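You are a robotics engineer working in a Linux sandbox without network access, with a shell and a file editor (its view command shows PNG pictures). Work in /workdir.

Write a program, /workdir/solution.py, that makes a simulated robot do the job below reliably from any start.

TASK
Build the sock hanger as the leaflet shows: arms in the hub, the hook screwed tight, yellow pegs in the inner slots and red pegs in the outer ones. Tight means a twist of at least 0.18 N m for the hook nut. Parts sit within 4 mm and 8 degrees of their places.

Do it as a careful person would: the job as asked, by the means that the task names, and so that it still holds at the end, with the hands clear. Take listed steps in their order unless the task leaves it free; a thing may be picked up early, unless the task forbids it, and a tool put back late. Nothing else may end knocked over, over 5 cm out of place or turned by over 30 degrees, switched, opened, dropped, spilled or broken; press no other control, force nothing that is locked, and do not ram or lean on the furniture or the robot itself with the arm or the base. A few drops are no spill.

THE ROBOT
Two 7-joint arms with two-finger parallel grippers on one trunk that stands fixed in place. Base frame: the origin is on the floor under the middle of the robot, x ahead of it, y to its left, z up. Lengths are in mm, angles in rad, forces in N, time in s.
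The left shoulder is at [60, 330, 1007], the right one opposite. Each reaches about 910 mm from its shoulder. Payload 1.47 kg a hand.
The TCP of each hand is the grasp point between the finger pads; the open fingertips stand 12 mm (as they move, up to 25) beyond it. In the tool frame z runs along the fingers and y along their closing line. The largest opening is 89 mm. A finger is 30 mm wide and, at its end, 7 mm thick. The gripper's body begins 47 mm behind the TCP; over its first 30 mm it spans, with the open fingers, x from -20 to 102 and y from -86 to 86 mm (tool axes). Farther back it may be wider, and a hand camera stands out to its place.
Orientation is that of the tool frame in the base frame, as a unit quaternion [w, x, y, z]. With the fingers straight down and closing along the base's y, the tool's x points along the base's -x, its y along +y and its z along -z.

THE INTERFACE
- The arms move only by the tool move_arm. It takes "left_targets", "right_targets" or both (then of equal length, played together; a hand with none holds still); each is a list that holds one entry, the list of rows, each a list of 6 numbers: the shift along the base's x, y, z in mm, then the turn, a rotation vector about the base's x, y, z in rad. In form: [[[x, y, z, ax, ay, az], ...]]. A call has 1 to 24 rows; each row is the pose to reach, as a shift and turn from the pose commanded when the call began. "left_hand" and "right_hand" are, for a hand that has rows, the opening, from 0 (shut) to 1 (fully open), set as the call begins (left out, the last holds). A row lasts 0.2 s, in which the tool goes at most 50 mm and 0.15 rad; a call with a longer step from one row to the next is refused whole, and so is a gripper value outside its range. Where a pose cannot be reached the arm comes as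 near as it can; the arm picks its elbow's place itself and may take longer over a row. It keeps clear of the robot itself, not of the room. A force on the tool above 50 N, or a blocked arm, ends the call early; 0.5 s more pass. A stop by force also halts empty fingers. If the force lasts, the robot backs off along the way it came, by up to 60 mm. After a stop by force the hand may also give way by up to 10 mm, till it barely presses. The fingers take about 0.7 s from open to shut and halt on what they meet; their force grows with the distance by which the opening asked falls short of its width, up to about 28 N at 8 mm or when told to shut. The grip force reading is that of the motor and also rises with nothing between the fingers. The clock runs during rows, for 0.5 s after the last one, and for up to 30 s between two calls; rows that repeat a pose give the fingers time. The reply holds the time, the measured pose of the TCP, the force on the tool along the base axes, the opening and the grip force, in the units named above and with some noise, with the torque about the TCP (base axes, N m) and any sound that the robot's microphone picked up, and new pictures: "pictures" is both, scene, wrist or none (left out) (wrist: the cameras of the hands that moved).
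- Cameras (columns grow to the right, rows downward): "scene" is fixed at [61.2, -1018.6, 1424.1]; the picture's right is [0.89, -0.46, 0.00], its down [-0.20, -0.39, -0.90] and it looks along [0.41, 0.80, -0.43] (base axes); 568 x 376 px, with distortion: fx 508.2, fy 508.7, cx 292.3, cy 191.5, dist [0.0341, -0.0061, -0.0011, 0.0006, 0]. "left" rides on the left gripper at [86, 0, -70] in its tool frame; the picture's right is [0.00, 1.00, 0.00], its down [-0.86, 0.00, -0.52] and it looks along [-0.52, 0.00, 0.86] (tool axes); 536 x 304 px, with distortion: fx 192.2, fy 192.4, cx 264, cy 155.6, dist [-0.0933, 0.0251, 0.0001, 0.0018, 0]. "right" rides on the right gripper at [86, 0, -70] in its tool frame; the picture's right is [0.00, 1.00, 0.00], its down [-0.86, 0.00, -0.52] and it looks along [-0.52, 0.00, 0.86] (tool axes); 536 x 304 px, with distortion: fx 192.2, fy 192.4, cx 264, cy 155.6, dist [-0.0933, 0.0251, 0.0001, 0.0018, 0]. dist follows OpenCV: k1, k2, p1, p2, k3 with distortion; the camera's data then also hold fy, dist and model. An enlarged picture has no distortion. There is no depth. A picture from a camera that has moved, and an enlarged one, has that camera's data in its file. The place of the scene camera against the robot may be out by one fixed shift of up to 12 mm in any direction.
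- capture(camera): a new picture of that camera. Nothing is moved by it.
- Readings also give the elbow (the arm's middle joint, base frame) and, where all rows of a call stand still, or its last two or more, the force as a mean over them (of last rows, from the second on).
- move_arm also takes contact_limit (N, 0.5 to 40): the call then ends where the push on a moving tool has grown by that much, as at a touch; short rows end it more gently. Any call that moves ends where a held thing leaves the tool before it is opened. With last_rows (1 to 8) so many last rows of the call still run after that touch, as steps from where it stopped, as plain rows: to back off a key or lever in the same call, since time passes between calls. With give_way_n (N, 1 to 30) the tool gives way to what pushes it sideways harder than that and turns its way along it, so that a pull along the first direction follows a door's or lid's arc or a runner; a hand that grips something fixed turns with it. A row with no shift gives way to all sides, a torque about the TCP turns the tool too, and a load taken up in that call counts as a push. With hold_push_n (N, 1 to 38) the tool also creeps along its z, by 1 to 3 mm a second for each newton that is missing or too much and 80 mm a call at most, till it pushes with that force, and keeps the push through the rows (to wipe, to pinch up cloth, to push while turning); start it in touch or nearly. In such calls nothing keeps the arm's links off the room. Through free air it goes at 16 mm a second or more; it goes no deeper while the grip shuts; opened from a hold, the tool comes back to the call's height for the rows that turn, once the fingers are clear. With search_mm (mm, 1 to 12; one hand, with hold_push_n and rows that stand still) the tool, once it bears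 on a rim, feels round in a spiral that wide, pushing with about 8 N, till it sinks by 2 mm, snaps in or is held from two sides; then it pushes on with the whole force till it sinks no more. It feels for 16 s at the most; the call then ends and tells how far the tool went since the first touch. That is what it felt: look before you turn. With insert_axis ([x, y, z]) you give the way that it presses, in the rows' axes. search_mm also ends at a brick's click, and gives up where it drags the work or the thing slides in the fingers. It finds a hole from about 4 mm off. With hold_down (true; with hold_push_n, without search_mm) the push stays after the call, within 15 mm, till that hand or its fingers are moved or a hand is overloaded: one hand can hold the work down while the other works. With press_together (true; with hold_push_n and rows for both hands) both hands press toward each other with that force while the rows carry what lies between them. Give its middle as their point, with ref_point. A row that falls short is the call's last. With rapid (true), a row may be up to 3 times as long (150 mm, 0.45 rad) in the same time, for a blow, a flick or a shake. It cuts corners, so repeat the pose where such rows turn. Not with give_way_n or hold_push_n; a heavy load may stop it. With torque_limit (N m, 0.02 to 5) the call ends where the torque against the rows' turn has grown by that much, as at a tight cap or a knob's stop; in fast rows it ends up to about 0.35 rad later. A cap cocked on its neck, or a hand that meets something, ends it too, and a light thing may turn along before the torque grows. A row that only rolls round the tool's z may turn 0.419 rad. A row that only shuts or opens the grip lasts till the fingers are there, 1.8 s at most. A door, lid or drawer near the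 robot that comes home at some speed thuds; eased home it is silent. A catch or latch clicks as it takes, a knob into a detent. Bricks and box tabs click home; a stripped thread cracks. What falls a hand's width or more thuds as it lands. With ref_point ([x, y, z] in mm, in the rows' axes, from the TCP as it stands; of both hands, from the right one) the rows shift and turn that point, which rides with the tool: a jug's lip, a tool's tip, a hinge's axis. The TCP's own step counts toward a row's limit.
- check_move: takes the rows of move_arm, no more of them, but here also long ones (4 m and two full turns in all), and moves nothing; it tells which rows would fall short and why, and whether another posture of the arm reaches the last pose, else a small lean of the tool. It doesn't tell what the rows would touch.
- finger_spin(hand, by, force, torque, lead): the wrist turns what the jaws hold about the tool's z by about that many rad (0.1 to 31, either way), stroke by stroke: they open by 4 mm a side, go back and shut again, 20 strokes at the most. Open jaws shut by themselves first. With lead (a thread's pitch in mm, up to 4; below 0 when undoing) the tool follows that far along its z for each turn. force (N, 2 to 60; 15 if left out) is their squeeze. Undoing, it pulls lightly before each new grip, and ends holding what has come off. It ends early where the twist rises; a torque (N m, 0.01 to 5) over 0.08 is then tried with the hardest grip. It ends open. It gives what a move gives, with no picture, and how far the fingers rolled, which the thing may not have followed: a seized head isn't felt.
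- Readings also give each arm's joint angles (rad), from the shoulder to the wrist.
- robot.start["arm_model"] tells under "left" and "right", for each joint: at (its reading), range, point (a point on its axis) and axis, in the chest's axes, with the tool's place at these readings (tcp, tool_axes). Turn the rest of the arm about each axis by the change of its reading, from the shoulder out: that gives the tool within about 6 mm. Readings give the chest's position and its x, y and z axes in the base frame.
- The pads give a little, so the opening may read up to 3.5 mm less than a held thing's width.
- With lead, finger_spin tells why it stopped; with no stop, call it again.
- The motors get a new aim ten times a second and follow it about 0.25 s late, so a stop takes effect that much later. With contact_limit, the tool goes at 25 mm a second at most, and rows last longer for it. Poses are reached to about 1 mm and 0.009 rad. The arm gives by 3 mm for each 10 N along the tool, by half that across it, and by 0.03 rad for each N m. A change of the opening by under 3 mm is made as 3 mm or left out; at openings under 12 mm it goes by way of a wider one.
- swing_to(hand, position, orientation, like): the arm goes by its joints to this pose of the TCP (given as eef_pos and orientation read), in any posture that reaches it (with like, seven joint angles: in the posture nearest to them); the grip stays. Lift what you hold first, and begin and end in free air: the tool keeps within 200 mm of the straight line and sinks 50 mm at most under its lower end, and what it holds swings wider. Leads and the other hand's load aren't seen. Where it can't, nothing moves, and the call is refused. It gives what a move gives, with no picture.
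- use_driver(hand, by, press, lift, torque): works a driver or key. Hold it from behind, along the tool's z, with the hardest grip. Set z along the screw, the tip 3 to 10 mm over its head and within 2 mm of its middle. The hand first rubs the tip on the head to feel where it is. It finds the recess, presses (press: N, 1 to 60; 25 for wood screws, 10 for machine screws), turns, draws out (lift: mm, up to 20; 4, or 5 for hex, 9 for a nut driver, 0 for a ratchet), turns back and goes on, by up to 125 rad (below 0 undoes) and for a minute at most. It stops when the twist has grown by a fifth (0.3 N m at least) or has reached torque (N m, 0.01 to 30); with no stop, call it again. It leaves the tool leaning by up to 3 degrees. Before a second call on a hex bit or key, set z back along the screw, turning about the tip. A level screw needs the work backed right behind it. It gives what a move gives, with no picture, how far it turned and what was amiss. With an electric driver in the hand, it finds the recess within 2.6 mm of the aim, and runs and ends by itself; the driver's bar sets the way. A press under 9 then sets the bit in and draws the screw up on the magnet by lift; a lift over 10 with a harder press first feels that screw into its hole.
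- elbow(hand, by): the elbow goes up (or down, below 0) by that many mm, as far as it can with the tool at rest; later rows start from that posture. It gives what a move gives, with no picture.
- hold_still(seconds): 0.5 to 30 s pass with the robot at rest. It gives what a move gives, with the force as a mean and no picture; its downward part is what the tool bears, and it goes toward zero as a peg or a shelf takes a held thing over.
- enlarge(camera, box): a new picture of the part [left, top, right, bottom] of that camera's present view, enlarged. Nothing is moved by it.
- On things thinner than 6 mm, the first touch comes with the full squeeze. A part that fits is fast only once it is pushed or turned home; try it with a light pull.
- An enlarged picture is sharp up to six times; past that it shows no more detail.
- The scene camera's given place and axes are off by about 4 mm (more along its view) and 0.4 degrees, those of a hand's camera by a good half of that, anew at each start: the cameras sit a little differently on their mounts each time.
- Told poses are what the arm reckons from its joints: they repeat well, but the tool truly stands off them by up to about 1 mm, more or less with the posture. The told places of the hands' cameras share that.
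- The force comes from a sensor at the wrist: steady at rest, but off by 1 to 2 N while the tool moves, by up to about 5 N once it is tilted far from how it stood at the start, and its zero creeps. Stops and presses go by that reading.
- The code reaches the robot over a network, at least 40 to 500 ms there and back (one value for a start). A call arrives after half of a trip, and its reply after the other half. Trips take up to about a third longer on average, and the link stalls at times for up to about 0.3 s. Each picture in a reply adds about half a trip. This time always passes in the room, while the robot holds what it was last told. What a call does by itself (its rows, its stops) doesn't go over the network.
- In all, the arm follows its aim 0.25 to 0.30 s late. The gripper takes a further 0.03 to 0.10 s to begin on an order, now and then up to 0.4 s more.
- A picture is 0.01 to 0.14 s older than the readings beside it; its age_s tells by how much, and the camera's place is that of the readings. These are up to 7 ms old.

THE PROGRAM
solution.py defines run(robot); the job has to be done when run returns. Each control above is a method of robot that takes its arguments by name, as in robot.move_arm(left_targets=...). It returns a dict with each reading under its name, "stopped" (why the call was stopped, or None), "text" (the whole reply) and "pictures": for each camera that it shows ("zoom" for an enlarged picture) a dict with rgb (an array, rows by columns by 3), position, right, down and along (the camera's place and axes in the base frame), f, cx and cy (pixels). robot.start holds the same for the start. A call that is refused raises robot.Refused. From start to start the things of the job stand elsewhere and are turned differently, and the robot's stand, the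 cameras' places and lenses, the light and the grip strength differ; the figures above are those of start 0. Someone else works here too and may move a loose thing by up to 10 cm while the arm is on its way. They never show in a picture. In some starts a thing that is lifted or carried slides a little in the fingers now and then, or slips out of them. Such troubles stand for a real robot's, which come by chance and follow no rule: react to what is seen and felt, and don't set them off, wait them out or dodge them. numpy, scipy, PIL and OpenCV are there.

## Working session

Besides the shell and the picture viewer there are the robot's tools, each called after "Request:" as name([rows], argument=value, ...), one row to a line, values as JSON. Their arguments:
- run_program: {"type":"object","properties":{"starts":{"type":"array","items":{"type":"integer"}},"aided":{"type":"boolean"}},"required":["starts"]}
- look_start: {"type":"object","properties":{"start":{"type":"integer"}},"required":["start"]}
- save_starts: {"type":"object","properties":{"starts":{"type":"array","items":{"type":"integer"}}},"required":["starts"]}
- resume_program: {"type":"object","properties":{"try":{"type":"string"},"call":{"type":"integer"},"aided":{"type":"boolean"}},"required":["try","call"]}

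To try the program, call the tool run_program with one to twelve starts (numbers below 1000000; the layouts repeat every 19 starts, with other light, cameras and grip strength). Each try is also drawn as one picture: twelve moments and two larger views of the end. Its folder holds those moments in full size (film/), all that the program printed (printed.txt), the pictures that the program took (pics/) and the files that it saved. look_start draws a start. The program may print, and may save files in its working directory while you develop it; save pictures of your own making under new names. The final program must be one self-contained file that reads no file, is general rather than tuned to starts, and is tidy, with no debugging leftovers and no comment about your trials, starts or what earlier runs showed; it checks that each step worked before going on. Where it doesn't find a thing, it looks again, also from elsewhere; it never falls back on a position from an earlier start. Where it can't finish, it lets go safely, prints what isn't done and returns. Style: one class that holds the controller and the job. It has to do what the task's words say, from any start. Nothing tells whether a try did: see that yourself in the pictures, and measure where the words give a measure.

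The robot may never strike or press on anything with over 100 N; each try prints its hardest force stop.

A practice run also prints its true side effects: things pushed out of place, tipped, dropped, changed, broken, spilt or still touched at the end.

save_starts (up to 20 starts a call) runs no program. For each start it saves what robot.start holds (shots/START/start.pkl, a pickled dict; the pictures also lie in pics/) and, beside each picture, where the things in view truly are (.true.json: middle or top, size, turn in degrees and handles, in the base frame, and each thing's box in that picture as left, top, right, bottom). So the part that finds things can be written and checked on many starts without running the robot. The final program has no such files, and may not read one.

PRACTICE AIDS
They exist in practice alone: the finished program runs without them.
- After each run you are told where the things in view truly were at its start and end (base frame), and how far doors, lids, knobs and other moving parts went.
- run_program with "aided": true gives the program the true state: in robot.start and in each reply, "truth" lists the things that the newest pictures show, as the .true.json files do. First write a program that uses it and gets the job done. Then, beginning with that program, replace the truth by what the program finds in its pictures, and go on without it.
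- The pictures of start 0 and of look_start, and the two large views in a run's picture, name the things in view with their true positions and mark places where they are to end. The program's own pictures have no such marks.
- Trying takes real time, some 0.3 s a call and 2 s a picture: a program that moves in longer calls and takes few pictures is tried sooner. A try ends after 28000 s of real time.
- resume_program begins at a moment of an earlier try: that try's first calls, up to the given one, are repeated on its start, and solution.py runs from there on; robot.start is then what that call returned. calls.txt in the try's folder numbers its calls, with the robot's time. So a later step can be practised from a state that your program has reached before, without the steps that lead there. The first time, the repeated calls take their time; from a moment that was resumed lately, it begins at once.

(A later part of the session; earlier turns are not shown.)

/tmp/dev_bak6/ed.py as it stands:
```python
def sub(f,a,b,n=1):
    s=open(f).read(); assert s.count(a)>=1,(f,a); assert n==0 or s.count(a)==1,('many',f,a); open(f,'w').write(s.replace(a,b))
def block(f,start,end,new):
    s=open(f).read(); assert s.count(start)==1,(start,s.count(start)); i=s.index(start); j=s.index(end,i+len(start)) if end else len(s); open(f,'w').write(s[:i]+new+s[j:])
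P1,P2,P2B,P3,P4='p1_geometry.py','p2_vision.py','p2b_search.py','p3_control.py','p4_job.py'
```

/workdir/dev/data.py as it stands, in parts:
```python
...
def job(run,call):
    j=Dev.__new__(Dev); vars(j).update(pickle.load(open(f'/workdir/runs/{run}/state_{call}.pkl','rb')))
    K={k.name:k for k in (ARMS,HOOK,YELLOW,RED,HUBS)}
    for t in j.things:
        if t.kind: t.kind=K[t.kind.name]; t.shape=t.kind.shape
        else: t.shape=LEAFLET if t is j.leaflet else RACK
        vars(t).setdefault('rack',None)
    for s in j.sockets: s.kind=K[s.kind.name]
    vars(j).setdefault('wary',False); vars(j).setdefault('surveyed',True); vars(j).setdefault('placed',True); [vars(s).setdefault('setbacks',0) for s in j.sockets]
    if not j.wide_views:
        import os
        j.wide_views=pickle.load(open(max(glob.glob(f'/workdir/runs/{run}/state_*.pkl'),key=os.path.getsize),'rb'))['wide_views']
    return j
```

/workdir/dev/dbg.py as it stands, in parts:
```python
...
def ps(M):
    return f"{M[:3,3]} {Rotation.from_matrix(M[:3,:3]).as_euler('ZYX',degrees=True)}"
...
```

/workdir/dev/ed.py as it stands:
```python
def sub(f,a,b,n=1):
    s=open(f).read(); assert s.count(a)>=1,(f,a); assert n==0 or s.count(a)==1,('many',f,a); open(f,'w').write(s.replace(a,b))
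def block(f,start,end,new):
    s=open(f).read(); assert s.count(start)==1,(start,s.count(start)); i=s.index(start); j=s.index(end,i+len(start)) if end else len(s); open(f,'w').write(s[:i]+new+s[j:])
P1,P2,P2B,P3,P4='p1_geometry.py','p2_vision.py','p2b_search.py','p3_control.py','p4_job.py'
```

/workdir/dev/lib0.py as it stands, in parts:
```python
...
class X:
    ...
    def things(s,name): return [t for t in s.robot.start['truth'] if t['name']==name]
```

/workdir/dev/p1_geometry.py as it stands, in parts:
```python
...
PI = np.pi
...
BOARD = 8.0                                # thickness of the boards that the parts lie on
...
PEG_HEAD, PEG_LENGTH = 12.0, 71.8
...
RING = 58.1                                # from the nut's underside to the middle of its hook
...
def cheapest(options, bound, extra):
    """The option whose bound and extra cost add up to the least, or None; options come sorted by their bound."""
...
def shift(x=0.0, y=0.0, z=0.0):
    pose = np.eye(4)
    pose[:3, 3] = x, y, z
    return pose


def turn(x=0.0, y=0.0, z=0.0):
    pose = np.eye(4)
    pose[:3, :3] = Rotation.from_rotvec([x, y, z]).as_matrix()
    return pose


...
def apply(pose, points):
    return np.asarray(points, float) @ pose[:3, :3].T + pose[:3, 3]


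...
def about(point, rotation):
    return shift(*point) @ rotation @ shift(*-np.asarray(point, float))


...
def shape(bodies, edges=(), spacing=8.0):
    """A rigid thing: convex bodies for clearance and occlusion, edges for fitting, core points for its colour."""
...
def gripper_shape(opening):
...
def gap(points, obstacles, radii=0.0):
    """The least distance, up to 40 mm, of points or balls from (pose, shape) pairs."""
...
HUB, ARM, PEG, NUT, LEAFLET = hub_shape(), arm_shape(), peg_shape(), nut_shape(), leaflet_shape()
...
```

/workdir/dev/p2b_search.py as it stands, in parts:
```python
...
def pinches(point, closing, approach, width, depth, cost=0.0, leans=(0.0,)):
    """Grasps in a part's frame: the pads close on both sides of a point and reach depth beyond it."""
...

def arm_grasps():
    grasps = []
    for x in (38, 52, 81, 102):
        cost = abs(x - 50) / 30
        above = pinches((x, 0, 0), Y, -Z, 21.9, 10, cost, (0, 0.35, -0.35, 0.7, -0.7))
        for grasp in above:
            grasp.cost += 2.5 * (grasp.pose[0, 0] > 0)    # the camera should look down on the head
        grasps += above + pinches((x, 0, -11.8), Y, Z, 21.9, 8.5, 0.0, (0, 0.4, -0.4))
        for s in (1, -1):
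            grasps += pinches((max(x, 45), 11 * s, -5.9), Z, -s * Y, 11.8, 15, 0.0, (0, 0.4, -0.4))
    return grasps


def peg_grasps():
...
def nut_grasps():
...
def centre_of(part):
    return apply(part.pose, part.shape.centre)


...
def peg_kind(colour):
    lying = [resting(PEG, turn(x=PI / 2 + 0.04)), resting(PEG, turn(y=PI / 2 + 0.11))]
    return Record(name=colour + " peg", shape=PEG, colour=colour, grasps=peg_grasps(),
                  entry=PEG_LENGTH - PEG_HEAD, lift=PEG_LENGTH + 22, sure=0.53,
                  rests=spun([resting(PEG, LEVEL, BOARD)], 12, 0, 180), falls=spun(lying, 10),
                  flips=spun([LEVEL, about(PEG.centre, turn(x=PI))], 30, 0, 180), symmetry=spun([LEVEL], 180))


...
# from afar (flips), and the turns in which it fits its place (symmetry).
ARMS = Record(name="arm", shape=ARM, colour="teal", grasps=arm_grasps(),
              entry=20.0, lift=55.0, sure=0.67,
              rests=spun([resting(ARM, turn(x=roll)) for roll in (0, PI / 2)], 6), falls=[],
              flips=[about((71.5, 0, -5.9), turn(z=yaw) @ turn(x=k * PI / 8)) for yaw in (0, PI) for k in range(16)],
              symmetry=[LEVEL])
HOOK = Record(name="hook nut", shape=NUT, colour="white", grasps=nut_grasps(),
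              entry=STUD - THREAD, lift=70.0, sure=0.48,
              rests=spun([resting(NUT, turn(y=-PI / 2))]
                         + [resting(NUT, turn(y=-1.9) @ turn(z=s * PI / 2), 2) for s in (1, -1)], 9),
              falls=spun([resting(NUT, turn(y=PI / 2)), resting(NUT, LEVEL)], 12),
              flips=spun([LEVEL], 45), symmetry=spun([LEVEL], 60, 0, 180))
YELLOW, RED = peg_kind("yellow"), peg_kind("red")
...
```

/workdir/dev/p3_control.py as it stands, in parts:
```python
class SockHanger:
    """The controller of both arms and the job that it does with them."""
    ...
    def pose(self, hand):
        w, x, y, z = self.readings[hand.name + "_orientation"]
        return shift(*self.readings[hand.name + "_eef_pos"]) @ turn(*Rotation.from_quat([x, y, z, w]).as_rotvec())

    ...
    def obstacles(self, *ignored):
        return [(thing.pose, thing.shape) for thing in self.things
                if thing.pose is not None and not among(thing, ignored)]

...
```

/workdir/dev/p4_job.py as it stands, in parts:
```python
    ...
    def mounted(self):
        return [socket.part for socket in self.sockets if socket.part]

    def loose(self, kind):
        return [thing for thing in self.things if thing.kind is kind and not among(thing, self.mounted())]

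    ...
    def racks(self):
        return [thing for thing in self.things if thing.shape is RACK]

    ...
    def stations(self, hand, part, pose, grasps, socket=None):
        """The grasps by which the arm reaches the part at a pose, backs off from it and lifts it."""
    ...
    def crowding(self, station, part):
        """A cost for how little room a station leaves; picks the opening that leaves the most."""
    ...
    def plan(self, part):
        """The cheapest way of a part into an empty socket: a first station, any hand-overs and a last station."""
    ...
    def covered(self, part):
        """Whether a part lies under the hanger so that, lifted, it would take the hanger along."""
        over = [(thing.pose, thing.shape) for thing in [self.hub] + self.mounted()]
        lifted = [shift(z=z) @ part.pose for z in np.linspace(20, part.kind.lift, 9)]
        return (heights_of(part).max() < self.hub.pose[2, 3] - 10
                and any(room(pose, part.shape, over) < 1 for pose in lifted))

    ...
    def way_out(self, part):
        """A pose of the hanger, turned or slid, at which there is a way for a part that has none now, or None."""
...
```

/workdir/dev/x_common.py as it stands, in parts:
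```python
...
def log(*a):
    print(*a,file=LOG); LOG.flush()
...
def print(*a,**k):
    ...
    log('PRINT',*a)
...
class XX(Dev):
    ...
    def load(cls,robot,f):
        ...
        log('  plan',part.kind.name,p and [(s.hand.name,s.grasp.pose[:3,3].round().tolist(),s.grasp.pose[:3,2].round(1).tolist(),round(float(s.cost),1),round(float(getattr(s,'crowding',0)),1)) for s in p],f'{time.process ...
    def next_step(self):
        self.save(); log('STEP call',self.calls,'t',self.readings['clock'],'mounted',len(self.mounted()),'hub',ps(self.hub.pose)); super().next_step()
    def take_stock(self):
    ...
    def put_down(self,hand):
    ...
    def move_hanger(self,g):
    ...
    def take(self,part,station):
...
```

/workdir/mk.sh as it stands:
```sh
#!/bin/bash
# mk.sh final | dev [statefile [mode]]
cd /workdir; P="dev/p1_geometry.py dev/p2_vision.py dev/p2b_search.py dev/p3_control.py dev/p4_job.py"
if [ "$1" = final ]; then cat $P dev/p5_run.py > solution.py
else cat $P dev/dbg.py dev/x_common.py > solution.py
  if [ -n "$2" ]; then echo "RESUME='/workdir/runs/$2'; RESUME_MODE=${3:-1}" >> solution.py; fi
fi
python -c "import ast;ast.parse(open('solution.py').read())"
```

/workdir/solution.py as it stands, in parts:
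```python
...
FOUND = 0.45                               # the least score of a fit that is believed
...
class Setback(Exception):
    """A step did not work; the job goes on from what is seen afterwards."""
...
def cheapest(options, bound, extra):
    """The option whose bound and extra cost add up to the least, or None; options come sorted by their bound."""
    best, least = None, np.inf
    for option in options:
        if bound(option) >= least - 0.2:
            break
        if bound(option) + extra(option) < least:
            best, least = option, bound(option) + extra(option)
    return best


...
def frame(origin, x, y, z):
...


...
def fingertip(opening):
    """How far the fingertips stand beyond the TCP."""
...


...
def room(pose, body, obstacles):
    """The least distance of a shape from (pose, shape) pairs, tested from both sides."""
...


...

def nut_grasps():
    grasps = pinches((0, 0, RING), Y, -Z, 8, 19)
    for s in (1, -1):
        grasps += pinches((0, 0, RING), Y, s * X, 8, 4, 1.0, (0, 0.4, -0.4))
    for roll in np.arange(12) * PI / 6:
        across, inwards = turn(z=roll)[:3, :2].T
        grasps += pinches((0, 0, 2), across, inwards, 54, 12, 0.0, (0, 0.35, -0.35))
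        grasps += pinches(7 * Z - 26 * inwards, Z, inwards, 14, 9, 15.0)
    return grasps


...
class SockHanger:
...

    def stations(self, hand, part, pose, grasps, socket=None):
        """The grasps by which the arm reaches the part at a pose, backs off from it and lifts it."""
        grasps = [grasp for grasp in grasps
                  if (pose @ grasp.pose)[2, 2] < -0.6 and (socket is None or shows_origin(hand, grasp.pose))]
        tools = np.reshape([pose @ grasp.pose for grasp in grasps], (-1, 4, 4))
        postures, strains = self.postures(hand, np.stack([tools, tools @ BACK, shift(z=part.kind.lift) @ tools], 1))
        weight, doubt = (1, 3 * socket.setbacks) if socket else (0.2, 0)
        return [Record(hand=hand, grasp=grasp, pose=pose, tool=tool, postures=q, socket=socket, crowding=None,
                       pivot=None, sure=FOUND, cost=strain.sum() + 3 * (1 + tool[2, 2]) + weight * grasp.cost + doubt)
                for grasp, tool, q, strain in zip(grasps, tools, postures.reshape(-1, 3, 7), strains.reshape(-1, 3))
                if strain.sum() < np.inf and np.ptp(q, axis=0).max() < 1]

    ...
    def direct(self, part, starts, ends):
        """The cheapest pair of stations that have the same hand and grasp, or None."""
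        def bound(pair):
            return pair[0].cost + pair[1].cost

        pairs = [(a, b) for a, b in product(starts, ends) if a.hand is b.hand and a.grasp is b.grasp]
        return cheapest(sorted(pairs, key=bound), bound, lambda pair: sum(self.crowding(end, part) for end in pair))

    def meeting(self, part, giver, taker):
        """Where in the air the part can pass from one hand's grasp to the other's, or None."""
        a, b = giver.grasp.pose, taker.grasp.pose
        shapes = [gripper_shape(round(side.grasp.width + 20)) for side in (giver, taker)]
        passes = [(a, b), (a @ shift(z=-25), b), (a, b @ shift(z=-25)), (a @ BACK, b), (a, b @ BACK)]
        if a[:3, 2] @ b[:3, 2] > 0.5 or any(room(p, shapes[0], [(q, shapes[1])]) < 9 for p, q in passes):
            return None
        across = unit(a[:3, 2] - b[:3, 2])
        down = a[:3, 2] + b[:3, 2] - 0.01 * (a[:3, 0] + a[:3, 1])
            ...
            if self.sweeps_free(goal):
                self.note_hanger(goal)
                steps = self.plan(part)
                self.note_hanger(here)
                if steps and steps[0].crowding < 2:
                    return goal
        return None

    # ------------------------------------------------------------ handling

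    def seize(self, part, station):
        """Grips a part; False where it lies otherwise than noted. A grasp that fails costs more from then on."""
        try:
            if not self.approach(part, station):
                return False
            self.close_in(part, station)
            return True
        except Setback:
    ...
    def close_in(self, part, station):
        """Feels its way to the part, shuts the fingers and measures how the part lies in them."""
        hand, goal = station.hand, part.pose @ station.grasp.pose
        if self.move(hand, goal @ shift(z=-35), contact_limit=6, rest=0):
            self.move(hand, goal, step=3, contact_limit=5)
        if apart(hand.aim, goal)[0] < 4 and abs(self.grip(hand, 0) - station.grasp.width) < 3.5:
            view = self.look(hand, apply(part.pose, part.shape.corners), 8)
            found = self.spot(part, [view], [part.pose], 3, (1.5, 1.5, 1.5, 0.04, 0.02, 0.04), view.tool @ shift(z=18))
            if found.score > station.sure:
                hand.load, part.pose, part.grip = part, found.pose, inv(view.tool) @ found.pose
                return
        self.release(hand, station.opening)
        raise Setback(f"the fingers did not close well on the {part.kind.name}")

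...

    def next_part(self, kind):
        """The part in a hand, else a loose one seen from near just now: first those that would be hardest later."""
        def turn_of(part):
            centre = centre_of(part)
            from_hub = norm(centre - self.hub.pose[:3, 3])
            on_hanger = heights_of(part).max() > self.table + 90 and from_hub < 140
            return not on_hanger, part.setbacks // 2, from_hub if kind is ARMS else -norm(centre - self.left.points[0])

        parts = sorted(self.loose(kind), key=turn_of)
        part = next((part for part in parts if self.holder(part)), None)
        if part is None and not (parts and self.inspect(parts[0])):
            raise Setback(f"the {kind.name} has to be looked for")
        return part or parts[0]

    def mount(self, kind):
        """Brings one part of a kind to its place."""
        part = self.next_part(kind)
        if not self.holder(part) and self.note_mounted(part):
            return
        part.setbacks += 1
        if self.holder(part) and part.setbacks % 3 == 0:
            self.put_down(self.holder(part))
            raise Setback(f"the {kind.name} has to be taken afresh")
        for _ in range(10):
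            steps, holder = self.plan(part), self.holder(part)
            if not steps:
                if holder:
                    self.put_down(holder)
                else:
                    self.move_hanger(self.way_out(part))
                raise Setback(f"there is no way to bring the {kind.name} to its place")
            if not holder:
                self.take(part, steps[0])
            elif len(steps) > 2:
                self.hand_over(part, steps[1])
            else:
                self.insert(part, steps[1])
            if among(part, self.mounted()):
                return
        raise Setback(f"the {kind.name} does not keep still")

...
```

View /tmp/m.png

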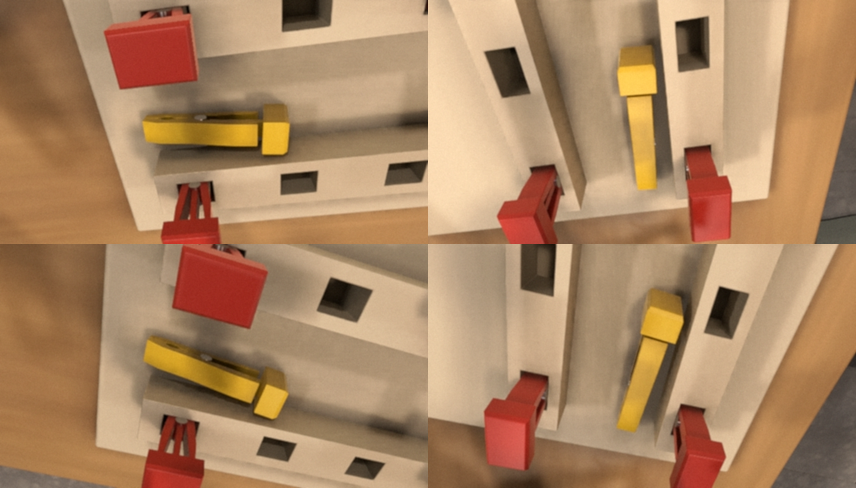

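```bash
cd /workdir/dev; cat > /tmp/e.py <<'E'
from ed import *
sub(P2B,'''def arm_grasps():
''','''def nips(*places):
    """Makeshift grasps from all sides, for places given as a point, the closing line and the width there."""
    grasps = []
    for (point, closing, width), roll, aside in product(places, np.arange(12) * PI / 6, (0, 8, -8)):
        approach = apply(turn(*roll * closing), np.roll(closing, 1))
        grasps += pinches(point + aside * np.cross(closing, approach), closing, approach, width, 4, abs(aside) / 2)
    return grasps


def arm_grasps():
''')
sub(P2B,'''    return Record(name=colour + " peg", shape=PEG, colour=colour, grasps=peg_grasps(),
''','''    makeshifts = nips((-6 * Z, X, 24), (-6 * Z, Y, 16), (-36 * Z, X, 16), (-36 * Z, Y, 11.1), (-62 * Z, X, 13.8),
                      (-62 * Z, Y, 11.1), (PEG.centre, Z, PEG_LENGTH))
    return Record(name=colour + " peg", shape=PEG, colour=colour, grasps=peg_grasps(), nips=makeshifts,
''')
sub(P2B,'''ARMS = Record(name="arm", shape=ARM, colour="teal", grasps=arm_grasps(),
''','''ARMS = Record(name="arm", shape=ARM, colour="teal", grasps=arm_grasps(),
              nips=nips(*[((x, 0, -5.9), *across) for x in (42, 81, 114) for across in ((Y, 21.9), (Z, 11.8))]),
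''')
sub(P2B,'''HOOK = Record(name="hook nut", shape=NUT, colour="white", grasps=nut_grasps(),
''','''HOOK = Record(name="hook nut", shape=NUT, colour="white", grasps=nut_grasps(),
              nips=nips((RING * Z, X, 50), *[(RING * Z + 21 * way, Y, 8) for way in (X, -X, Z)]),
''')
E
PYTHONPATH=. python /tmp/e.py
cat > /tmp/mc2.py <<'E'
from data import *
import os,re,warnings
warnings.simplefilter('ignore')
half=int(sys.argv[1]); N=int(sys.argv[2]); WHICH=sys.argv[3]
runs={}
for d in sorted(glob.glob('/workdir/runs/0[23]*_start*')):
    n=int(d.split('start')[1]); st=sorted(int(re.findall(r'state_(\d+)',f)[0]) for f in glob.glob(d+'/state_*.pkl'))
    if 12<len(st)<40 and st[0]<100: runs[n%19]=(os.path.basename(d),st)
rng=np.random.default_rng(half)
def settle(j,part,com):
    """crude descent of the centre of mass among the obstacles"""
    ob=[(p,b) for p,b in j.obstacles(part) if norm(apply(p,b.centre)[:2]-centre_of(part)[:2])<b.radius+130]
    sk=np.vstack([apply(p,b.skin) for p,b in ob]) if ob else np.zeros((1,3))
    def ok(p): return apply(p,part.shape.corners)[:,2].min()>j.table+BOARD and gap(apply(p,part.shape.skin),ob)>0 and gap(sk,[(p,part.shape)])>0
    p=part.pose
    if not ok(p): return False
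    while ok(shift(z=-3)@p): p=shift(z=-3)@p
    for k in range(900):
        s=rng.choice([.3,1,2.5]); d=rng.normal(size=3)*s; d[2]=-abs(d[2])*.6
        q=shift(*d)@about(apply(p,com),turn(*rng.normal(size=3)*.04*s))@p
        if ok(q): p=q
    part.pose=p; return True
out=[]; tot=np.zeros(4,int)
for L,(run,st) in sorted(runs.items()):
    if L%2!=half: continue
    by={}
    for c in st:
        j=job(run,c)
        if j.placed and not any(h.load for h in j.hands.values()): by.setdefault((len(j.mounted()),j.tight),c)
    for key,kind in {'peg':(((5,True),YELLOW),((8,True),YELLOW),((11,True),RED)),'nut':(((4,False),HOOK),)}[WHICH]:
        if key not in by: continue
        j=job(run,by[key]); mid=np.mean([r.pose[:3,3] for r in j.racks()],0)
        for k in range(N):
            parts=j.loose(kind)
            if not parts: break
            part=parts[rng.integers(len(parts))]; old=part.pose
            while 1:
                part.pose=shift(*(mid+(rng.uniform(-90,90),rng.uniform(-130,130),55)))@turn(*Rotation.random(random_state=rng).as_rotvec())@shift(*-part.shape.centre)
                if settle(j,part,(0,0,-27) if WHICH=='peg' else (0,0,16)): break
            p=SockHanger.plan(j,part); r=0
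            if not p:
                ss=sorted([s for h in j.hands.values() for s in j.stations(h,part,part.pose,kind.grasps+kind.nips)],key=lambda s:s.cost)
                b=None if j.covered(part) else cheapest(ss,lambda s:s.cost,lambda s:j.crowding(s,part))
                r=1 if b else 2 if j.way_out(part) is not None else 3
                print(' ',['','nip','out','NONE'][r],run,by[key],(centre_of(part)-mid).round(),'axis',part.pose[:3,2].round(2),b and (b.grasp.width,round(b.crowding,1)),flush=True)
            out.append((r,run,by[key],[t is part for t in j.things].index(True),part.pose))
            tot[r]+=1; part.pose=old
    pickle.dump(out,open(f'/tmp/mc{WHICH}{half}.pkl','wb'))
print('TOTAL plan/nip/out/none',tot)
E
export OMP_NUM_THREADS=1 OPENBLAS_NUM_THREADS=1; for h in 0 1; do PYTHONPATH=.:$PYTHONPATH timeout 560 python /tmp/mc2.py $h 3 peg > /tmp/mc$h.txt 2>&1 & done; wait; cat /tmp/mc0.txt /tmp/mc1.txt | sed 's/np.float64//' | cut -c1-110
```

```text
  NONE 033_start76 555 [ -5. -26. -65.] axis [ 0.23 -0.97  0.04] None
  NONE 033_start76 555 [-10.  97. -62.] axis [0.06 0.99 0.1 ] None
  nip 033_start76 656 [ 81. -56. -36.] axis [ 0.  0. -1.] (11.1, (0.1))
  nip 033_start76 656 [ 76. -61. -36.] axis [-0.  0. -1.] (11.1, 0.0)
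  nip 033_start76 777 [  3.  -3. -65.] axis [-0.16  0.99  0.04] (71.8, (5.8))
  nip 033_start76 777 [ -10. -100.  -62.] axis [-0.17 -0.98  0.09] (16, 0.0)
  nip 033_start76 777 [ -5. -58. -36.] axis [ 0. -0. -1.] (11.1, 0.0)
  nip 028_start21 561 [-48. -63.  35.] axis [ 0.18 -0.14 -0.97] (11.1, 0.0)
  nip 028_start21 561 [-81.  63. -65.] axis [-0.76  0.65  0.04] (24, 0.0)
  nip 028_start21 561 [-19. 136. -65.] axis [-0.98  0.17  0.04] (71.8, 0.0)
  nip 028_start21 781 [-71. -64. -62.] axis [0.18 0.98 0.1 ] (71.8, (4.3))
  nip 033_start80 378 [ -60. -103.  -36.] axis [ 0. -0. -1.] (11.1, 0.3)
  nip 033_start80 378 [  78. -104.  -62.] axis [ 0.05 -0.99  0.1 ] (16, 0.0)
  nip 033_start80 492 [-68. 116. -62.] axis [-1.   -0.02  0.09] (16, 0.0)
  nip 033_start80 612 [-80.  42. -65.] axis [-0.35  0.94  0.04] (71.8, (0.4))
  NONE 027_start63 372 [  9.  84. -65.] axis [-0.25 -0.97  0.04] None
  NONE 027_start63 473 [-65. -71. -62.] axis [-0.17 -0.98  0.09] None
  nip 027_start63 473 [ -5. -91. -65.] axis [ 0.   -1.    0.04] (71.8, (0.2))
  nip 027_start63 580 [ -8. -88. -65.] axis [-0.35 -0.94  0.04] (71.8, (0.6))
  nip 033_start84 434 [  61. -117.  -65.] axis [-0.68 -0.73  0.04] (24, 0.3)
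  nip 033_start84 535 [-76.   3. -65.] axis [-0.24 -0.97  0.04] (24, 0.3)
  NONE 033_start84 535 [  4. -37. -65.] axis [-0.34  0.94  0.04] None
  NONE 033_start84 535 [ 74. -44. -65.] axis [ 0.39 -0.92  0.04] None
  NONE 033_start84 671 [  1.  -4. -65.] axis [0.17 0.99 0.04] None
  nip 033_start86 390 [ 92.  84. -65.] axis [0.58 0.81 0.04] (24, 0.0)
  NONE 033_start86 390 [  8.  90. -62.] axis [-0.28 -0.95  0.1 ] None
  nip 033_start86 390 [ 79.  61. -65.] axis [-0.17  0.98  0.04] (71.8, (0.0))
  nip 033_start86 496 [-74.  34. -62.] axis [ 0.48 -0.87  0.09] (11.1, (1.9))
  NONE 033_start86 496 [ -9.   3. -62.] axis [-0.2   0.97  0.1 ] None
  nip 033_start86 609 [-84.  52. -65.] axis [ 0.02 -1.    0.04] (71.8, 0.0)
  NONE 033_start86 609 [  7. -64. -65.] axis [-0.25 -0.97  0.04] None
  nip 031_start31 396 [-91.  71. -65.] axis [-0.25  0.97  0.04] (71.8, 0.0)
  nip 031_start31 396 [  22. -101.  -65.] axis [-0.29  0.96  0.04] (71.8, (0.2))
  NONE 031_start31 507 [  4. -47. -61.] axis [ 0.28 -0.96  0.1 ] None
  nip 031_start31 507 [-58. -70. -65.] axis [ 0.19 -0.98  0.04] (71.8, (1.8))
  nip 031_start31 619 [  16. -110.  -65.] axis [ 0.28 -0.96  0.04] (24, 0.0)
  nip 027_start71 369 [  1. -64. -65.] axis [0.16 0.99 0.04] (13.8, (6.2))
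  nip 027_start71 369 [-78. -59. -65.] axis [-0.39 -0.92  0.03] (24, (1.3))
  NONE 027_start71 369 [-72. -18. -65.] axis [-0.24  0.97  0.04] None
  NONE 027_start71 600 [  0. -59. -65.] axis [-0.41 -0.91  0.04] None
  nip 033_start73 382 [-83. -45. -65.] axis [-0.42  0.91  0.04] (24, (3.1))
  NONE 033_start73 382 [ -2. -22. -65.] axis [-0.08  1.    0.04] None
  nip 033_start73 488 [ 63. -31. -65.] axis [0.19 0.98 0.04] (71.8, (1.5))
  nip 033_start73 601 [ 70. 121. -36.] axis [ 0.    0.01 -1.  ] (11.1, 0.0)
  NONE 033_start73 601 [  4.  23. -65.] axis [-0.44 -0.9   0.04] None
  nip 033_start75 399 [ 81.  57. -65.] axis [0.78 0.63 0.04] (24, 0.0)
  nip 033_start75 399 [  48. -136.  -65.] axis [ 0.96 -0.27  0.04] (24, 0.0)
  nip 033_start75 515 [ -9.  92. -65.] axis [-0.43  0.9   0.04] (24, (4.3))
  NONE 033_start75 515 [ -3. -12. -65.] axis [ 0.39 -0.92  0.04] None
  nip 033_start75 628 [-58. -85. -62.] axis [ 0.11 -0.99  0.1 ] (71.8, 0.0)
TOTAL plan/nip/out/none [40 34  0 16]
  nip 031_start39 398 [-87. -33. -65.] axis [-0.48  0.88  0.04] (24, 0.0)
  nip 031_start39 398 [ 18. 122. -62.] axis [-0.86 -0.5   0.1 ] (11.1, (0.7))
  NONE 031_start39 507 [ -6.  25. -62.] axis [0.21 0.97 0.09] None
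  nip 031_start39 507 [-26. 136. -65.] axis [-0.79  0.61  0.04] (24, 0.0)
  nip 031_start39 507 [ 85. 122. -65.] axis [0.41 0.91 0.04] (16, (1.9))
  nip 031_start39 617 [ 58. -89. -65.] axis [-0.11 -0.99  0.04] (71.8, (0.0))
  nip 027_start60 419 [  38. -117.  -62.] axis [0.96 0.25 0.1 ] (71.8, (0.2))
  NONE 027_start60 419 [-96. -19. -61.] axis [ 0.99 -0.13  0.08] None
  NONE 027_start60 528 [-14.  44. -62.] axis [0.1  0.99 0.09] None
  nip 027_start60 528 [ -5. 126. -65.] axis [-0.98  0.21  0.04] (16, (2.1))
  NONE 027_start60 528 [ 62.  15. -62.] axis [-0.14  0.98  0.1 ] None
  nip 027_start60 637 [-77. -83. -36.] axis [ 0. -0. -1.] (16, (0.1))
  NONE 027_start60 637 [ -4.  68. -62.] axis [-0.23  0.97  0.09] None
  nip 033_start81 415 [ 77. -12. -62.] axis [0.26 0.96 0.1 ] (71.8, (2.0))
  nip 033_start81 415 [  85. -111.  -36.] axis [ 0. -0. -1.] (11.1, 0.0)
  nip 033_start81 415 [  6.  14. -65.] axis [ 0.   -1.    0.04] (71.8, (2.6))
  nip 033_start81 514 [ 64. 131. -62.] axis [-0.15  0.98  0.09] (16, (0.1))
  nip 033_start81 514 [-76. -81. -36.] axis [ 0.  0. -1.] (16, 0.0)
  nip 033_start81 608 [-74.  42. -65.] axis [-0.34 -0.94  0.04] (24, (2.8))
  NONE 033_start81 608 [-13. 111. -60.] axis [ 0.9  -0.42  0.1 ] None
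  nip 033_start81 608 [-87.   5. -65.] axis [-0.59  0.8   0.04] (24, 0.0)
  nip 033_start83 476 [-12. -62. -42.] axis [ 0.86 -0.03 -0.51] (16, 4.1)
  nip 033_start83 476 [ -12. -120.  -62.] axis [-0.56 -0.82  0.1 ] (16, 0.0)
  nip 033_start83 583 [ 65. 106. -62.] axis [ 0.48 -0.87  0.1 ] (71.8, 0.0)
  nip 033_start83 583 [ -6.   3. -62.] axis [-0.11  0.99  0.1 ] (71.8, (3.0))
  nip 033_start83 691 [ -6. -76. -64.] axis [0.22 0.98 0.03] (71.8, (0.4))
  nip 033_start85 454 [ -46. -113.  -62.] axis [ 0.95 -0.31  0.09] (71.8, (0.0))
  nip 033_start85 454 [ -0.  18. -36.] axis [ 0. -0. -1.] (11.1, 0.3)
  NONE 033_start85 554 [  6.  21. -65.] axis [-0.21  0.98  0.04] None
  nip 033_start85 652 [-67. -49. -62.] axis [0.19 0.98 0.1 ] (71.8, (5.6))
  nip 031_start30 526 [  61. -114.  -65.] axis [0.73 0.68 0.04] (71.8, 0.0)
  nip 031_start30 526 [ -9. -31. -65.] axis [0.15 0.99 0.04] (71.8, (4.4))
  nip 031_start30 752 [ -5.  97. -61.] axis [ 0.46 -0.88  0.08] (71.8, (6.1))
  nip 031_start30 752 [ -21. -116.  -62.] axis [0.91 0.4  0.1 ] (16, (1.0))
  nip 031_start32 475 [ -83. -105.  -65.] axis [-0.56  0.83  0.04] (71.8, 0.0)
  NONE 031_start32 475 [ 18. 105. -62.] axis [0.67 0.74 0.1 ] None
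  nip 031_start32 659 [-89. -70. -65.] axis [-0.31 -0.95  0.04] (24, (0.7))
  nip 031_start32 775 [105. 104. -36.] axis [-0.01  0.   -1.  ] (11.1, 0.0)
  NONE 031_start32 775 [  3.  35. -65.] axis [-0.29  0.96  0.04] None
  NONE 031_start32 775 [-15. -12. -61.] axis [ 0.01 -0.99  0.11] None
  nip 033_start72 407 [ 91.  -5. -65.] axis [0.48 0.88 0.04] (71.8, (0.1))
  nip 033_start72 634 [ 10.  90. -62.] axis [-0.24 -0.96  0.1 ] (71.8, (2.6))
  nip 033_start72 634 [-76. -69. -62.] axis [-0.49 -0.87  0.1 ] (16, (0.4))
  nip 033_start74 370 [-74. -39. -65.] axis [0.09 1.   0.03] (71.8, 0.0)
  nip 033_start74 370 [-76. 111. -65.] axis [-0.98 -0.21  0.04] (24, 0.0)
  nip 033_start74 477 [ 11. -30. -56.] axis [ 0.11 -0.99 -0.04] (71.8, (4.0))
  NONE 033_start74 477 [  5. -37. -60.] axis [-0.34  0.94  0.1 ] None
  nip 033_start74 597 [ 34.  49. -35.] axis [0.77 0.63 0.07] (71.8, 0.0)
  nip 033_start74 597 [ -8.  94. -62.] axis [-0.15 -0.98  0.1 ] (11.1, (0.5))
TOTAL plan/nip/out/none [32 38  0 11]
```

```bash
cd /workdir/dev; cat > /tmp/mc3.py <<'E'
from data import *
half=int(sys.argv[1])
def gen(places,skews,asides,tilts=(0,),rolls=12):
    out=[]
    for (point,closing,width),roll,aside in product(places,np.arange(rolls)*2*PI/rolls,asides):
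        approach=apply(turn(*roll*closing),np.roll(closing,1))
        for skew,tilt in product(skews,tilts):
            c=apply(turn(*skew*approach),closing); x=np.cross(c,approach); R=turn(*tilt*x)
            out+=pinches(point+aside*x,apply(R,c),apply(R,approach),width+(30 if width<50 else 5)*abs(skew),4,abs(aside)/2+10*abs(skew))
    return out
END=[(PEG.centre,Z,PEG_LENGTH)]
SIDE=[(-6*Z,X,24),(-6*Z,Y,16),(-36*Z,X,16),(-36*Z,Y,11.1),(-62*Z,X,13.8),(-62*Z,Y,11.1)]
SK=(0,.15,-.15,.3,-.3,.45,-.45)
V={'endskew':gen(END,SK,(0,5,-5,10,-10)),'sideskew':gen(SIDE,(.2,-.2,.4,-.4),(0,8,-8)),'tips':gen([(-2*Z,X,24),(-2*Z,Y,16),(-67*Z,X,12),(-67*Z,Y,11.1)],(0,),(0,10,-10)),'tilt':gen(SIDE,(0,),(0,8,-8),(.25,-.25))}
for r,run,call,k,pose in pickle.load(open(f'/tmp/mcpeg{half}.pkl','rb')):
    if r!=3: continue
    j=job(run,call); part=j.things[k]; part.pose=pose; res={}
    mid=np.mean([r.pose[:3,3] for r in j.racks()],0); R=j.racks()[0].pose[:3,:3]
    for name,gs in V.items():
        t=time.time()
        ob=j.obstacles(part)
        gs=[g for g in gs if (pose@g.pose)[2,2]<-.6 and gap(apply(pose@g.pose,gripper_shape(round(g.width+4.5)).skin),ob)>.8]
        ss=sorted([s for h in j.hands.values() for s in j.stations(h,part,pose,gs)],key=lambda s:s.cost) if gs else []
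        b=cheapest(ss,lambda s:s.cost,lambda s:j.crowding(s,part))
        res[name]=(len(gs),len(ss),b and round(float(b.crowding),1))
    print(run,call,centre_of(part).round(),((centre_of(part)-mid)@R)[:2].round(),(pose[:3,2]@R).round(2),'COV' if j.covered(part) else '',*res.values(),flush=True)
E
export OMP_NUM_THREADS=1 OPENBLAS_NUM_THREADS=1; for h in 0 1; do PYTHONPATH=.:$PYTHONPATH timeout 560 python /tmp/mc3.py $h > /tmp/mc$h.txt 2>&1 & done; wait; cat /tmp/mc0.txt /tmp/mc1.txt | cut -c1-170
```

```text
033_start76 555 [ 499. -264.  755.] [-25.   7.] [-0.99 -0.12  0.04]  (6, 4, 0.8) (0, 0, None) (0, 0, None) (0, 0, None)
033_start76 555 [ 493. -141.  757.] [97. -0.] [ 0.98 -0.16  0.1 ]  (5, 7, None) (2, 4, 4.2) (1, 2, 6.5) (4, 6, 1.1)
027_start63 372 [ 517. -137.  755.] [ 83. -18.] [-0.93  0.35  0.04]  (10, 20, 1.4) (0, 0, None) (1, 2, 5.8) (0, 0, None)
027_start63 473 [ 443. -292.  758.] [-63.  72.] [-0.96  0.28  0.09]  (14, 20, 0.2) (0, 0, None) (0, 0, None) (0, 0, None)
033_start84 535 [ 472. -275.  756.] [-38.   0.] [0.97 0.24 0.04]  (4, 2, 1.5) (0, 0, None) (0, 0, None) (0, 0, None)
033_start84 535 [ 543. -282.  756.] [-52. -69.] [-0.96 -0.29  0.04]  (31, 20, 0.2) (2, 2, None) (5, 6, 4.2) (6, 6, 5.4)
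033_start84 671 [ 470. -241.  756.] [-4. -1.] [ 0.96 -0.27  0.04]  (2, 3, 5.0) (0, 0, None) (0, 0, None) (0, 0, None)
033_start86 390 [486.  -7. 758.] [ 89. -17.] [-0.92  0.38  0.1 ]  (11, 21, 0.3) (3, 5, 2.1) (2, 4, 3.5) (0, 0, None)
033_start86 496 [469. -93. 758.] [4. 9.] [0.99 0.1  0.1 ]  (6, 12, 2.0) (0, 0, None) (0, 0, None) (0, 0, None)
033_start86 609 [ 485. -160.  755.] [-64.   0.] [-0.93  0.35  0.04]  (12, 21, 0.3) (0, 0, None) (0, 0, None) (0, 0, None)
031_start31 507 [ 423. -183.  760.] [-47.   1.] [-0.98 -0.18  0.1 ]  (2, 4, None) (0, 0, None) (0, 0, None) (0, 0, None)
027_start71 369 [ 294. -110.  755.] [-26.  70.] [0.94 0.34 0.04]  (39, 52, 0.0) (0, 0, None) (0, 0, None) (10, 7, None)
027_start71 600 [ 367. -151.  755.] [-59.  -7.] [-0.95  0.32  0.04]  (8, 15, 1.3) (0, 0, None) (0, 0, None) (0, 0, None)
033_start73 382 [ 415. -198.  756.] [-22.  -1.] [0.98 0.19 0.04]  (8, 16, 1.4) (0, 0, None) (0, 0, None) (0, 0, None)
033_start73 601 [ 421. -153.  756.] [23. -2.] [-0.94  0.34  0.04]  (6, 12, 1.0) (0, 0, None) (0, 0, None) (0, 0, None)
033_start75 515 [512. -84. 755.] [-11.   4.] [-0.96 -0.29  0.04]  (10, 20, 0.1) (0, 0, None) (0, 0, None) (0, 0, None)
031_start39 507 [407.  40. 758.] [24.  8.] [ 0.99 -0.11  0.09]  (6, 12, 1.0) (0, 0, None) (0, 0, None) (0, 0, None)
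027_start60 419 [ 480. -117.  758.] [-9. 97.] [-0.23 -0.97  0.08]  (6, 12, 3.6) (106, 128, 3.2) (14, 16, None) (51, 65, 0.3)
027_start60 528 [562. -54. 757.] [45.  9.] [ 0.97 -0.21  0.09]  (4, 8, 3.1) (0, 0, None) (0, 0, None) (0, 0, None)
027_start60 528 [638. -83. 757.] [  9. -64.] [0.99 0.04 0.1 ]  (10, 2, 1.7) (0, 0, None) (0, 0, None) (0, 0, None)
027_start60 637 [572. -30. 757.] [68. -3.] [0.99 0.13 0.09]  (8, 12, 1.6) (0, 0, None) (0, 0, None) (0, 0, None)
033_start81 608 [ 511. -111.  760.] [109.  24.] [-0.32 -0.94  0.1 ]  (0, 0, None) (0, 0, None) (0, 0, None) (3, 3, 6.4)
033_start85 554 [ 563. -236.  755.] [21. -4.] [0.95 0.31 0.04]  (6, 5, 0.7) (0, 0, None) (0, 0, None) (0, 0, None)
031_start32 475 [390.  33. 758.] [106.  -7.] [ 0.8  -0.59  0.1 ]  (10, 19, 4.7) (6, 12, 0.6) (0, 0, None) (7, 11, 2.6)
031_start32 775 [374. -37. 755.] [35.  1.] [0.92 0.39 0.04]  (6, 12, 1.2) (0, 0, None) (0, 0, None) (0, 0, None)
031_start32 775 [357. -84. 759.] [-14.  13.] [-0.99 -0.11  0.11]  (4, 8, 2.7) (0, 0, None) (0, 0, None) (0, 0, None)
033_start74 477 [529. -41. 760.] [-36.  -9.] [0.9  0.43 0.1 ]  (2, 4, 4.6) (0, 0, None) (0, 0, None) (0, 0, None)
```

```bash
cd /workdir/dev; cat > /tmp/e.py <<'E'
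from ed import *
block(P2B,'def nips(*places):','def arm_grasps():','''def nips(places, cants=(0 * X, 0.25 * X, -0.25 * X)):
    """Makeshift grasps of places (point, closing line, width): from all sides, off the pads' middle, and canted."""
    grasps = []
    for (point, closing, width), side, roll in product(places, (1, -1), np.arange(12) * PI / 6):
        across = np.roll(closing, 1)
        square = frame(point, across, side * closing, np.cross(across, side * closing)) @ turn(y=roll)
        grasps += [Record(pose=square @ turn(*cant) @ shift(aside, 0, 4 - fingertip(width)), width=width,
                          cost=abs(aside) / 2 + 10 * norm(cant)) for cant, aside in product(cants, (0, 5, -5, 10, -10))]
    return grasps


''')
block(P2B,'    makeshifts = nips((-6','    return Record(name=colour','')
sub(P2B,'nips=makeshifts','nips=peg_nips()')
sub(P2B,'''def nut_grasps():
''','''def peg_nips():
    sides = [(-6 * Z, X, 24), (-6 * Z, Y, 16), (-36 * Z, X, 16), (-36 * Z, Y, 11), (-62 * Z, X, 14), (-62 * Z, Y, 11)]
    return nips(sides) + nips([(PEG.centre, Z, PEG_LENGTH + 1)], np.outer(np.arange(-3, 4), 0.15 * Z))


def nut_grasps():
''')
sub(P4,'''    # ------------------------------------------------------------ handling
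''','''    def makeshift(self, part):
        """The cheapest station that takes the part at all, if only to bring it into the open, or None."""
        def fits(grasp):
            tool = part.pose @ grasp.pose
            return tool[2, 2] < -0.6 and room(tool, gripper_shape(round(grasp.width + 5)), self.obstacles()) > 0.5

        grasps = [] if self.covered(part) else list(filter(fits, part.kind.grasps + part.kind.nips))
        stations = [s for hand in self.hands.values() for s in self.stations(hand, part, part.pose, grasps, sure=0)]
        return cheapest(stations, lambda station: station.cost, lambda station: self.crowding(station, part))

    # ------------------------------------------------------------ handling
''')
sub(P1,'''    """The option whose bound and extra cost add up to the least, or None; options come sorted by their bound."""
    best, least = None, np.inf
    for option in options:
''','''    """The option whose bound and extra cost add up to the least, or None; the extra cost is the slow one to find."""
    best, least = None, np.inf
    for option in sorted(options, key=bound):
''')
block(P4,'''        def bound(pair):
''','''    def meeting(''','''        pairs = [(a, b) for a, b in product(starts, ends) if a.hand is b.hand and a.grasp is b.grasp]
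        return cheapest(pairs, lambda pair: sum(end.cost for end in pair),
                        lambda pair: sum(self.crowding(end, part) for end in pair))

''')
sub(P4,'def stations(self, hand, part, pose, grasps, socket=None):','def stations(self, hand, part, pose, grasps, socket=None, sure=FOUND):')
sub(P4,'pivot=None, sure=FOUND, cost=strain','pivot=None, sure=sure, cost=strain')
sub(P4,'if found.score > station.sure:','if found.score >= station.sure:')
block(P4,'''        if self.holder(part) and part.setbacks % 3 == 0:
''','''            elif len(steps) > 2:''','''        afresh = self.holder(part) and part.setbacks % 3 == 0
        for _ in range(10):
            steps, holder = self.plan(part), self.holder(part)
            if holder and (afresh or not steps):
                self.put_down(holder)
                raise Setback(f"the {kind.name} has to be taken afresh")
            if not steps:
                self.set_free(part)
            elif not holder:
                self.take(part, steps[0])
''')
sub(P4,'''    def next_part(self, kind):
''','''    def set_free(self, part):
        """For a part that has no way to its place: moves the hanger if that helps, else takes the part anyhow."""
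        goal = self.way_out(part)
        station = goal is None and self.makeshift(part)
        if not station:
            self.move_hanger(goal)
            raise Setback(f"there is no way to bring the {part.kind.name} to its place")
        self.take(part, station)

    def next_part(self, kind):
''')
sub('x_common.py','''    def next_step(self):
''','''    def makeshift(self,part):
        t=time.process_time(); s=super().makeshift(part)
        log('PRINT makeshift',ps(part.pose),s and (s.hand.name,s.grasp.width,ps(s.grasp.pose),round(float(s.cost),1),round(float(s.crowding),1)),f'{time.process_time()-t:.1f}s'); return s
    def grip(self,hand,opening):
        w=super().grip(hand,opening)
        if opening==0: log('    shut',w)
        return w
    def next_step(self):
''')
E
PYTHONPATH=. python /tmp/e.py; cd ..; ./mk.sh final; awk 'length>120' solution.py; time python -c "import solution"; cd dev
python - <<'E'
s=open('/tmp/mc2.py').read()
i=s.index("                ss=sorted"); k=s.index("                r=1 if b")
s=s[:i]+"                t=time.time(); b=SockHanger.makeshift(j,part); t=time.time()-t\n"+s[k:]
s=s.replace("print(' ',['','nip'","if r>1 or t>10: print(' ',round(t),['','nip'").replace("default_rng(half)","default_rng(half+10)")
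open('/tmp/mc2.py','w').write(s)
E
export OMP_NUM_THREADS=1 OPENBLAS_NUM_THREADS=1; for h in 0 1; do (PYTHONPATH=.:$PYTHONPATH timeout 900 python /tmp/mc2.py $h 3 peg;PYTHONPATH=.:$PYTHONPATH timeout 900 python /tmp/mc2.py $h 4 nut) > /tmp/mc$h.txt 2>&1 & done; wait; cat /tmp/mc0.txt /tmp/mc1.txt | sed 's/np.float64//' | cut -c1-110
```

```text
Traceback (most recent call last):
  File "/tmp/mc2.py", line 1, in <module>
    from data import *
  File "/workdir/dev/data.py", line 4, in <module>
    for f in ('p1_geometry','p2_vision','p2b_search','p3_control+p4_job','dbg'): exec(compile(''.join(open(f'/
                                                                                 ~~~~^^^^^^^^^^^^^^^^^^^^^^^^^
  File "p2b_search", line 339, in <module>
TypeError: nips() takes from 1 to 2 positional arguments but 6 were given
Traceback (most recent call last):
  File "/tmp/mc2.py", line 1, in <module>
    from data import *
  File "/workdir/dev/data.py", line 4, in <module>
    for f in ('p1_geometry','p2_vision','p2b_search','p3_control+p4_job','dbg'): exec(compile(''.join(open(f'/
                                                                                 ~~~~^^^^^^^^^^^^^^^^^^^^^^^^^
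  File "p2b_search", line 339, in <module>
TypeError: nips() takes from 1 to 2 positional arguments but 6 were given
Traceback (most recent call last):
  File "/tmp/mc2.py", line 1, in <module>
    from data import *
  File "/workdir/dev/data.py", line 4, in <module>
    for f in ('p1_geometry','p2_vision','p2b_search','p3_control+p4_job','dbg'): exec(compile(''.join(open(f'/
                                                                                 ~~~~^^^^^^^^^^^^^^^^^^^^^^^^^
  File "p2b_search", line 339, in <module>
TypeError: nips() takes from 1 to 2 positional arguments but 6 were given
Traceback (most recent call last):
  File "/tmp/mc2.py", line 1, in <module>
    from data import *
  File "/workdir/dev/data.py", line 4, in <module>
    for f in ('p1_geometry','p2_vision','p2b_search','p3_control+p4_job','dbg'): exec(compile(''.join(open(f'/
                                                                                 ~~~~^^^^^^^^^^^^^^^^^^^^^^^^^
  File "p2b_search", line 339, in <module>
TypeError: nips() takes from 1 to 2 positional arguments but 6 were givenTraceback (most recent call last):
  File "<string>", line 1, in <module>
    import solution
  File "/workdir/solution.py", line 793, in <module>
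    nips=nips(*[((x, 0, -5.9), *across) for x in (42, 81, 114) for across in ((Y, 21.9), (Z, 11.8))]),
         ~~~~^^^^^^^^^^^^^^^^^^^^^^^^^^^^^^^^^^^^^^^^^^^^^^^^^^^^^^^^^^^^^^^^^^^^^^^^^^^^^^^^^^^^^^^^
TypeError: nips() takes from 1 to 2 positional arguments but 6 were given

real	0m0.861s
user	0m0.914s
sys	0m0.067s
```

```bash
cd /workdir/dev; cat > /tmp/e.py <<'E'
from ed import *
sub(P2B,'nips=nips(*[((x','nips=nips([((x')
sub(P2B,'nips=nips((RING * Z, X, 50), *[(RING * Z + 21 * way, Y, 8) for way in (X, -X, Z)])','nips=nips([(RING * Z, X, 50)] + [(RING * Z + 21 * way, Y, 8) for way in (X, -X, Z)])')
E
PYTHONPATH=. python /tmp/e.py; cd ..; ./mk.sh final; awk 'length>120' solution.py; time python -c "import solution"; cd dev
export OMP_NUM_THREADS=1 OPENBLAS_NUM_THREADS=1; for h in 0 1; do (PYTHONPATH=.:$PYTHONPATH timeout 900 python /tmp/mc2.py $h 3 peg;PYTHONPATH=.:$PYTHONPATH timeout 900 python /tmp/mc2.py $h 4 nut) > /tmp/mc$h.txt 2>&1 & done; wait; cat /tmp/mc0.txt /tmp/mc1.txt | sed 's/np.float64//' | cut -c1-110
```

```text
  2 NONE 033_start76 656 [-10. 102. -65.] axis [-0.25  0.97  0.04] None
TOTAL plan/nip/out/none [42 47  0  1]
TOTAL plan/nip/out/none [34  6  0  0]
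TOTAL plan/nip/out/none [36 45  0  0]
TOTAL plan/nip/out/none [29  7  0  0]
real	0m1.141s
user	0m1.281s
sys	0m0.056s
```

```bash
cd /workdir; ./mk.sh dev
```

```text
(no output)
```

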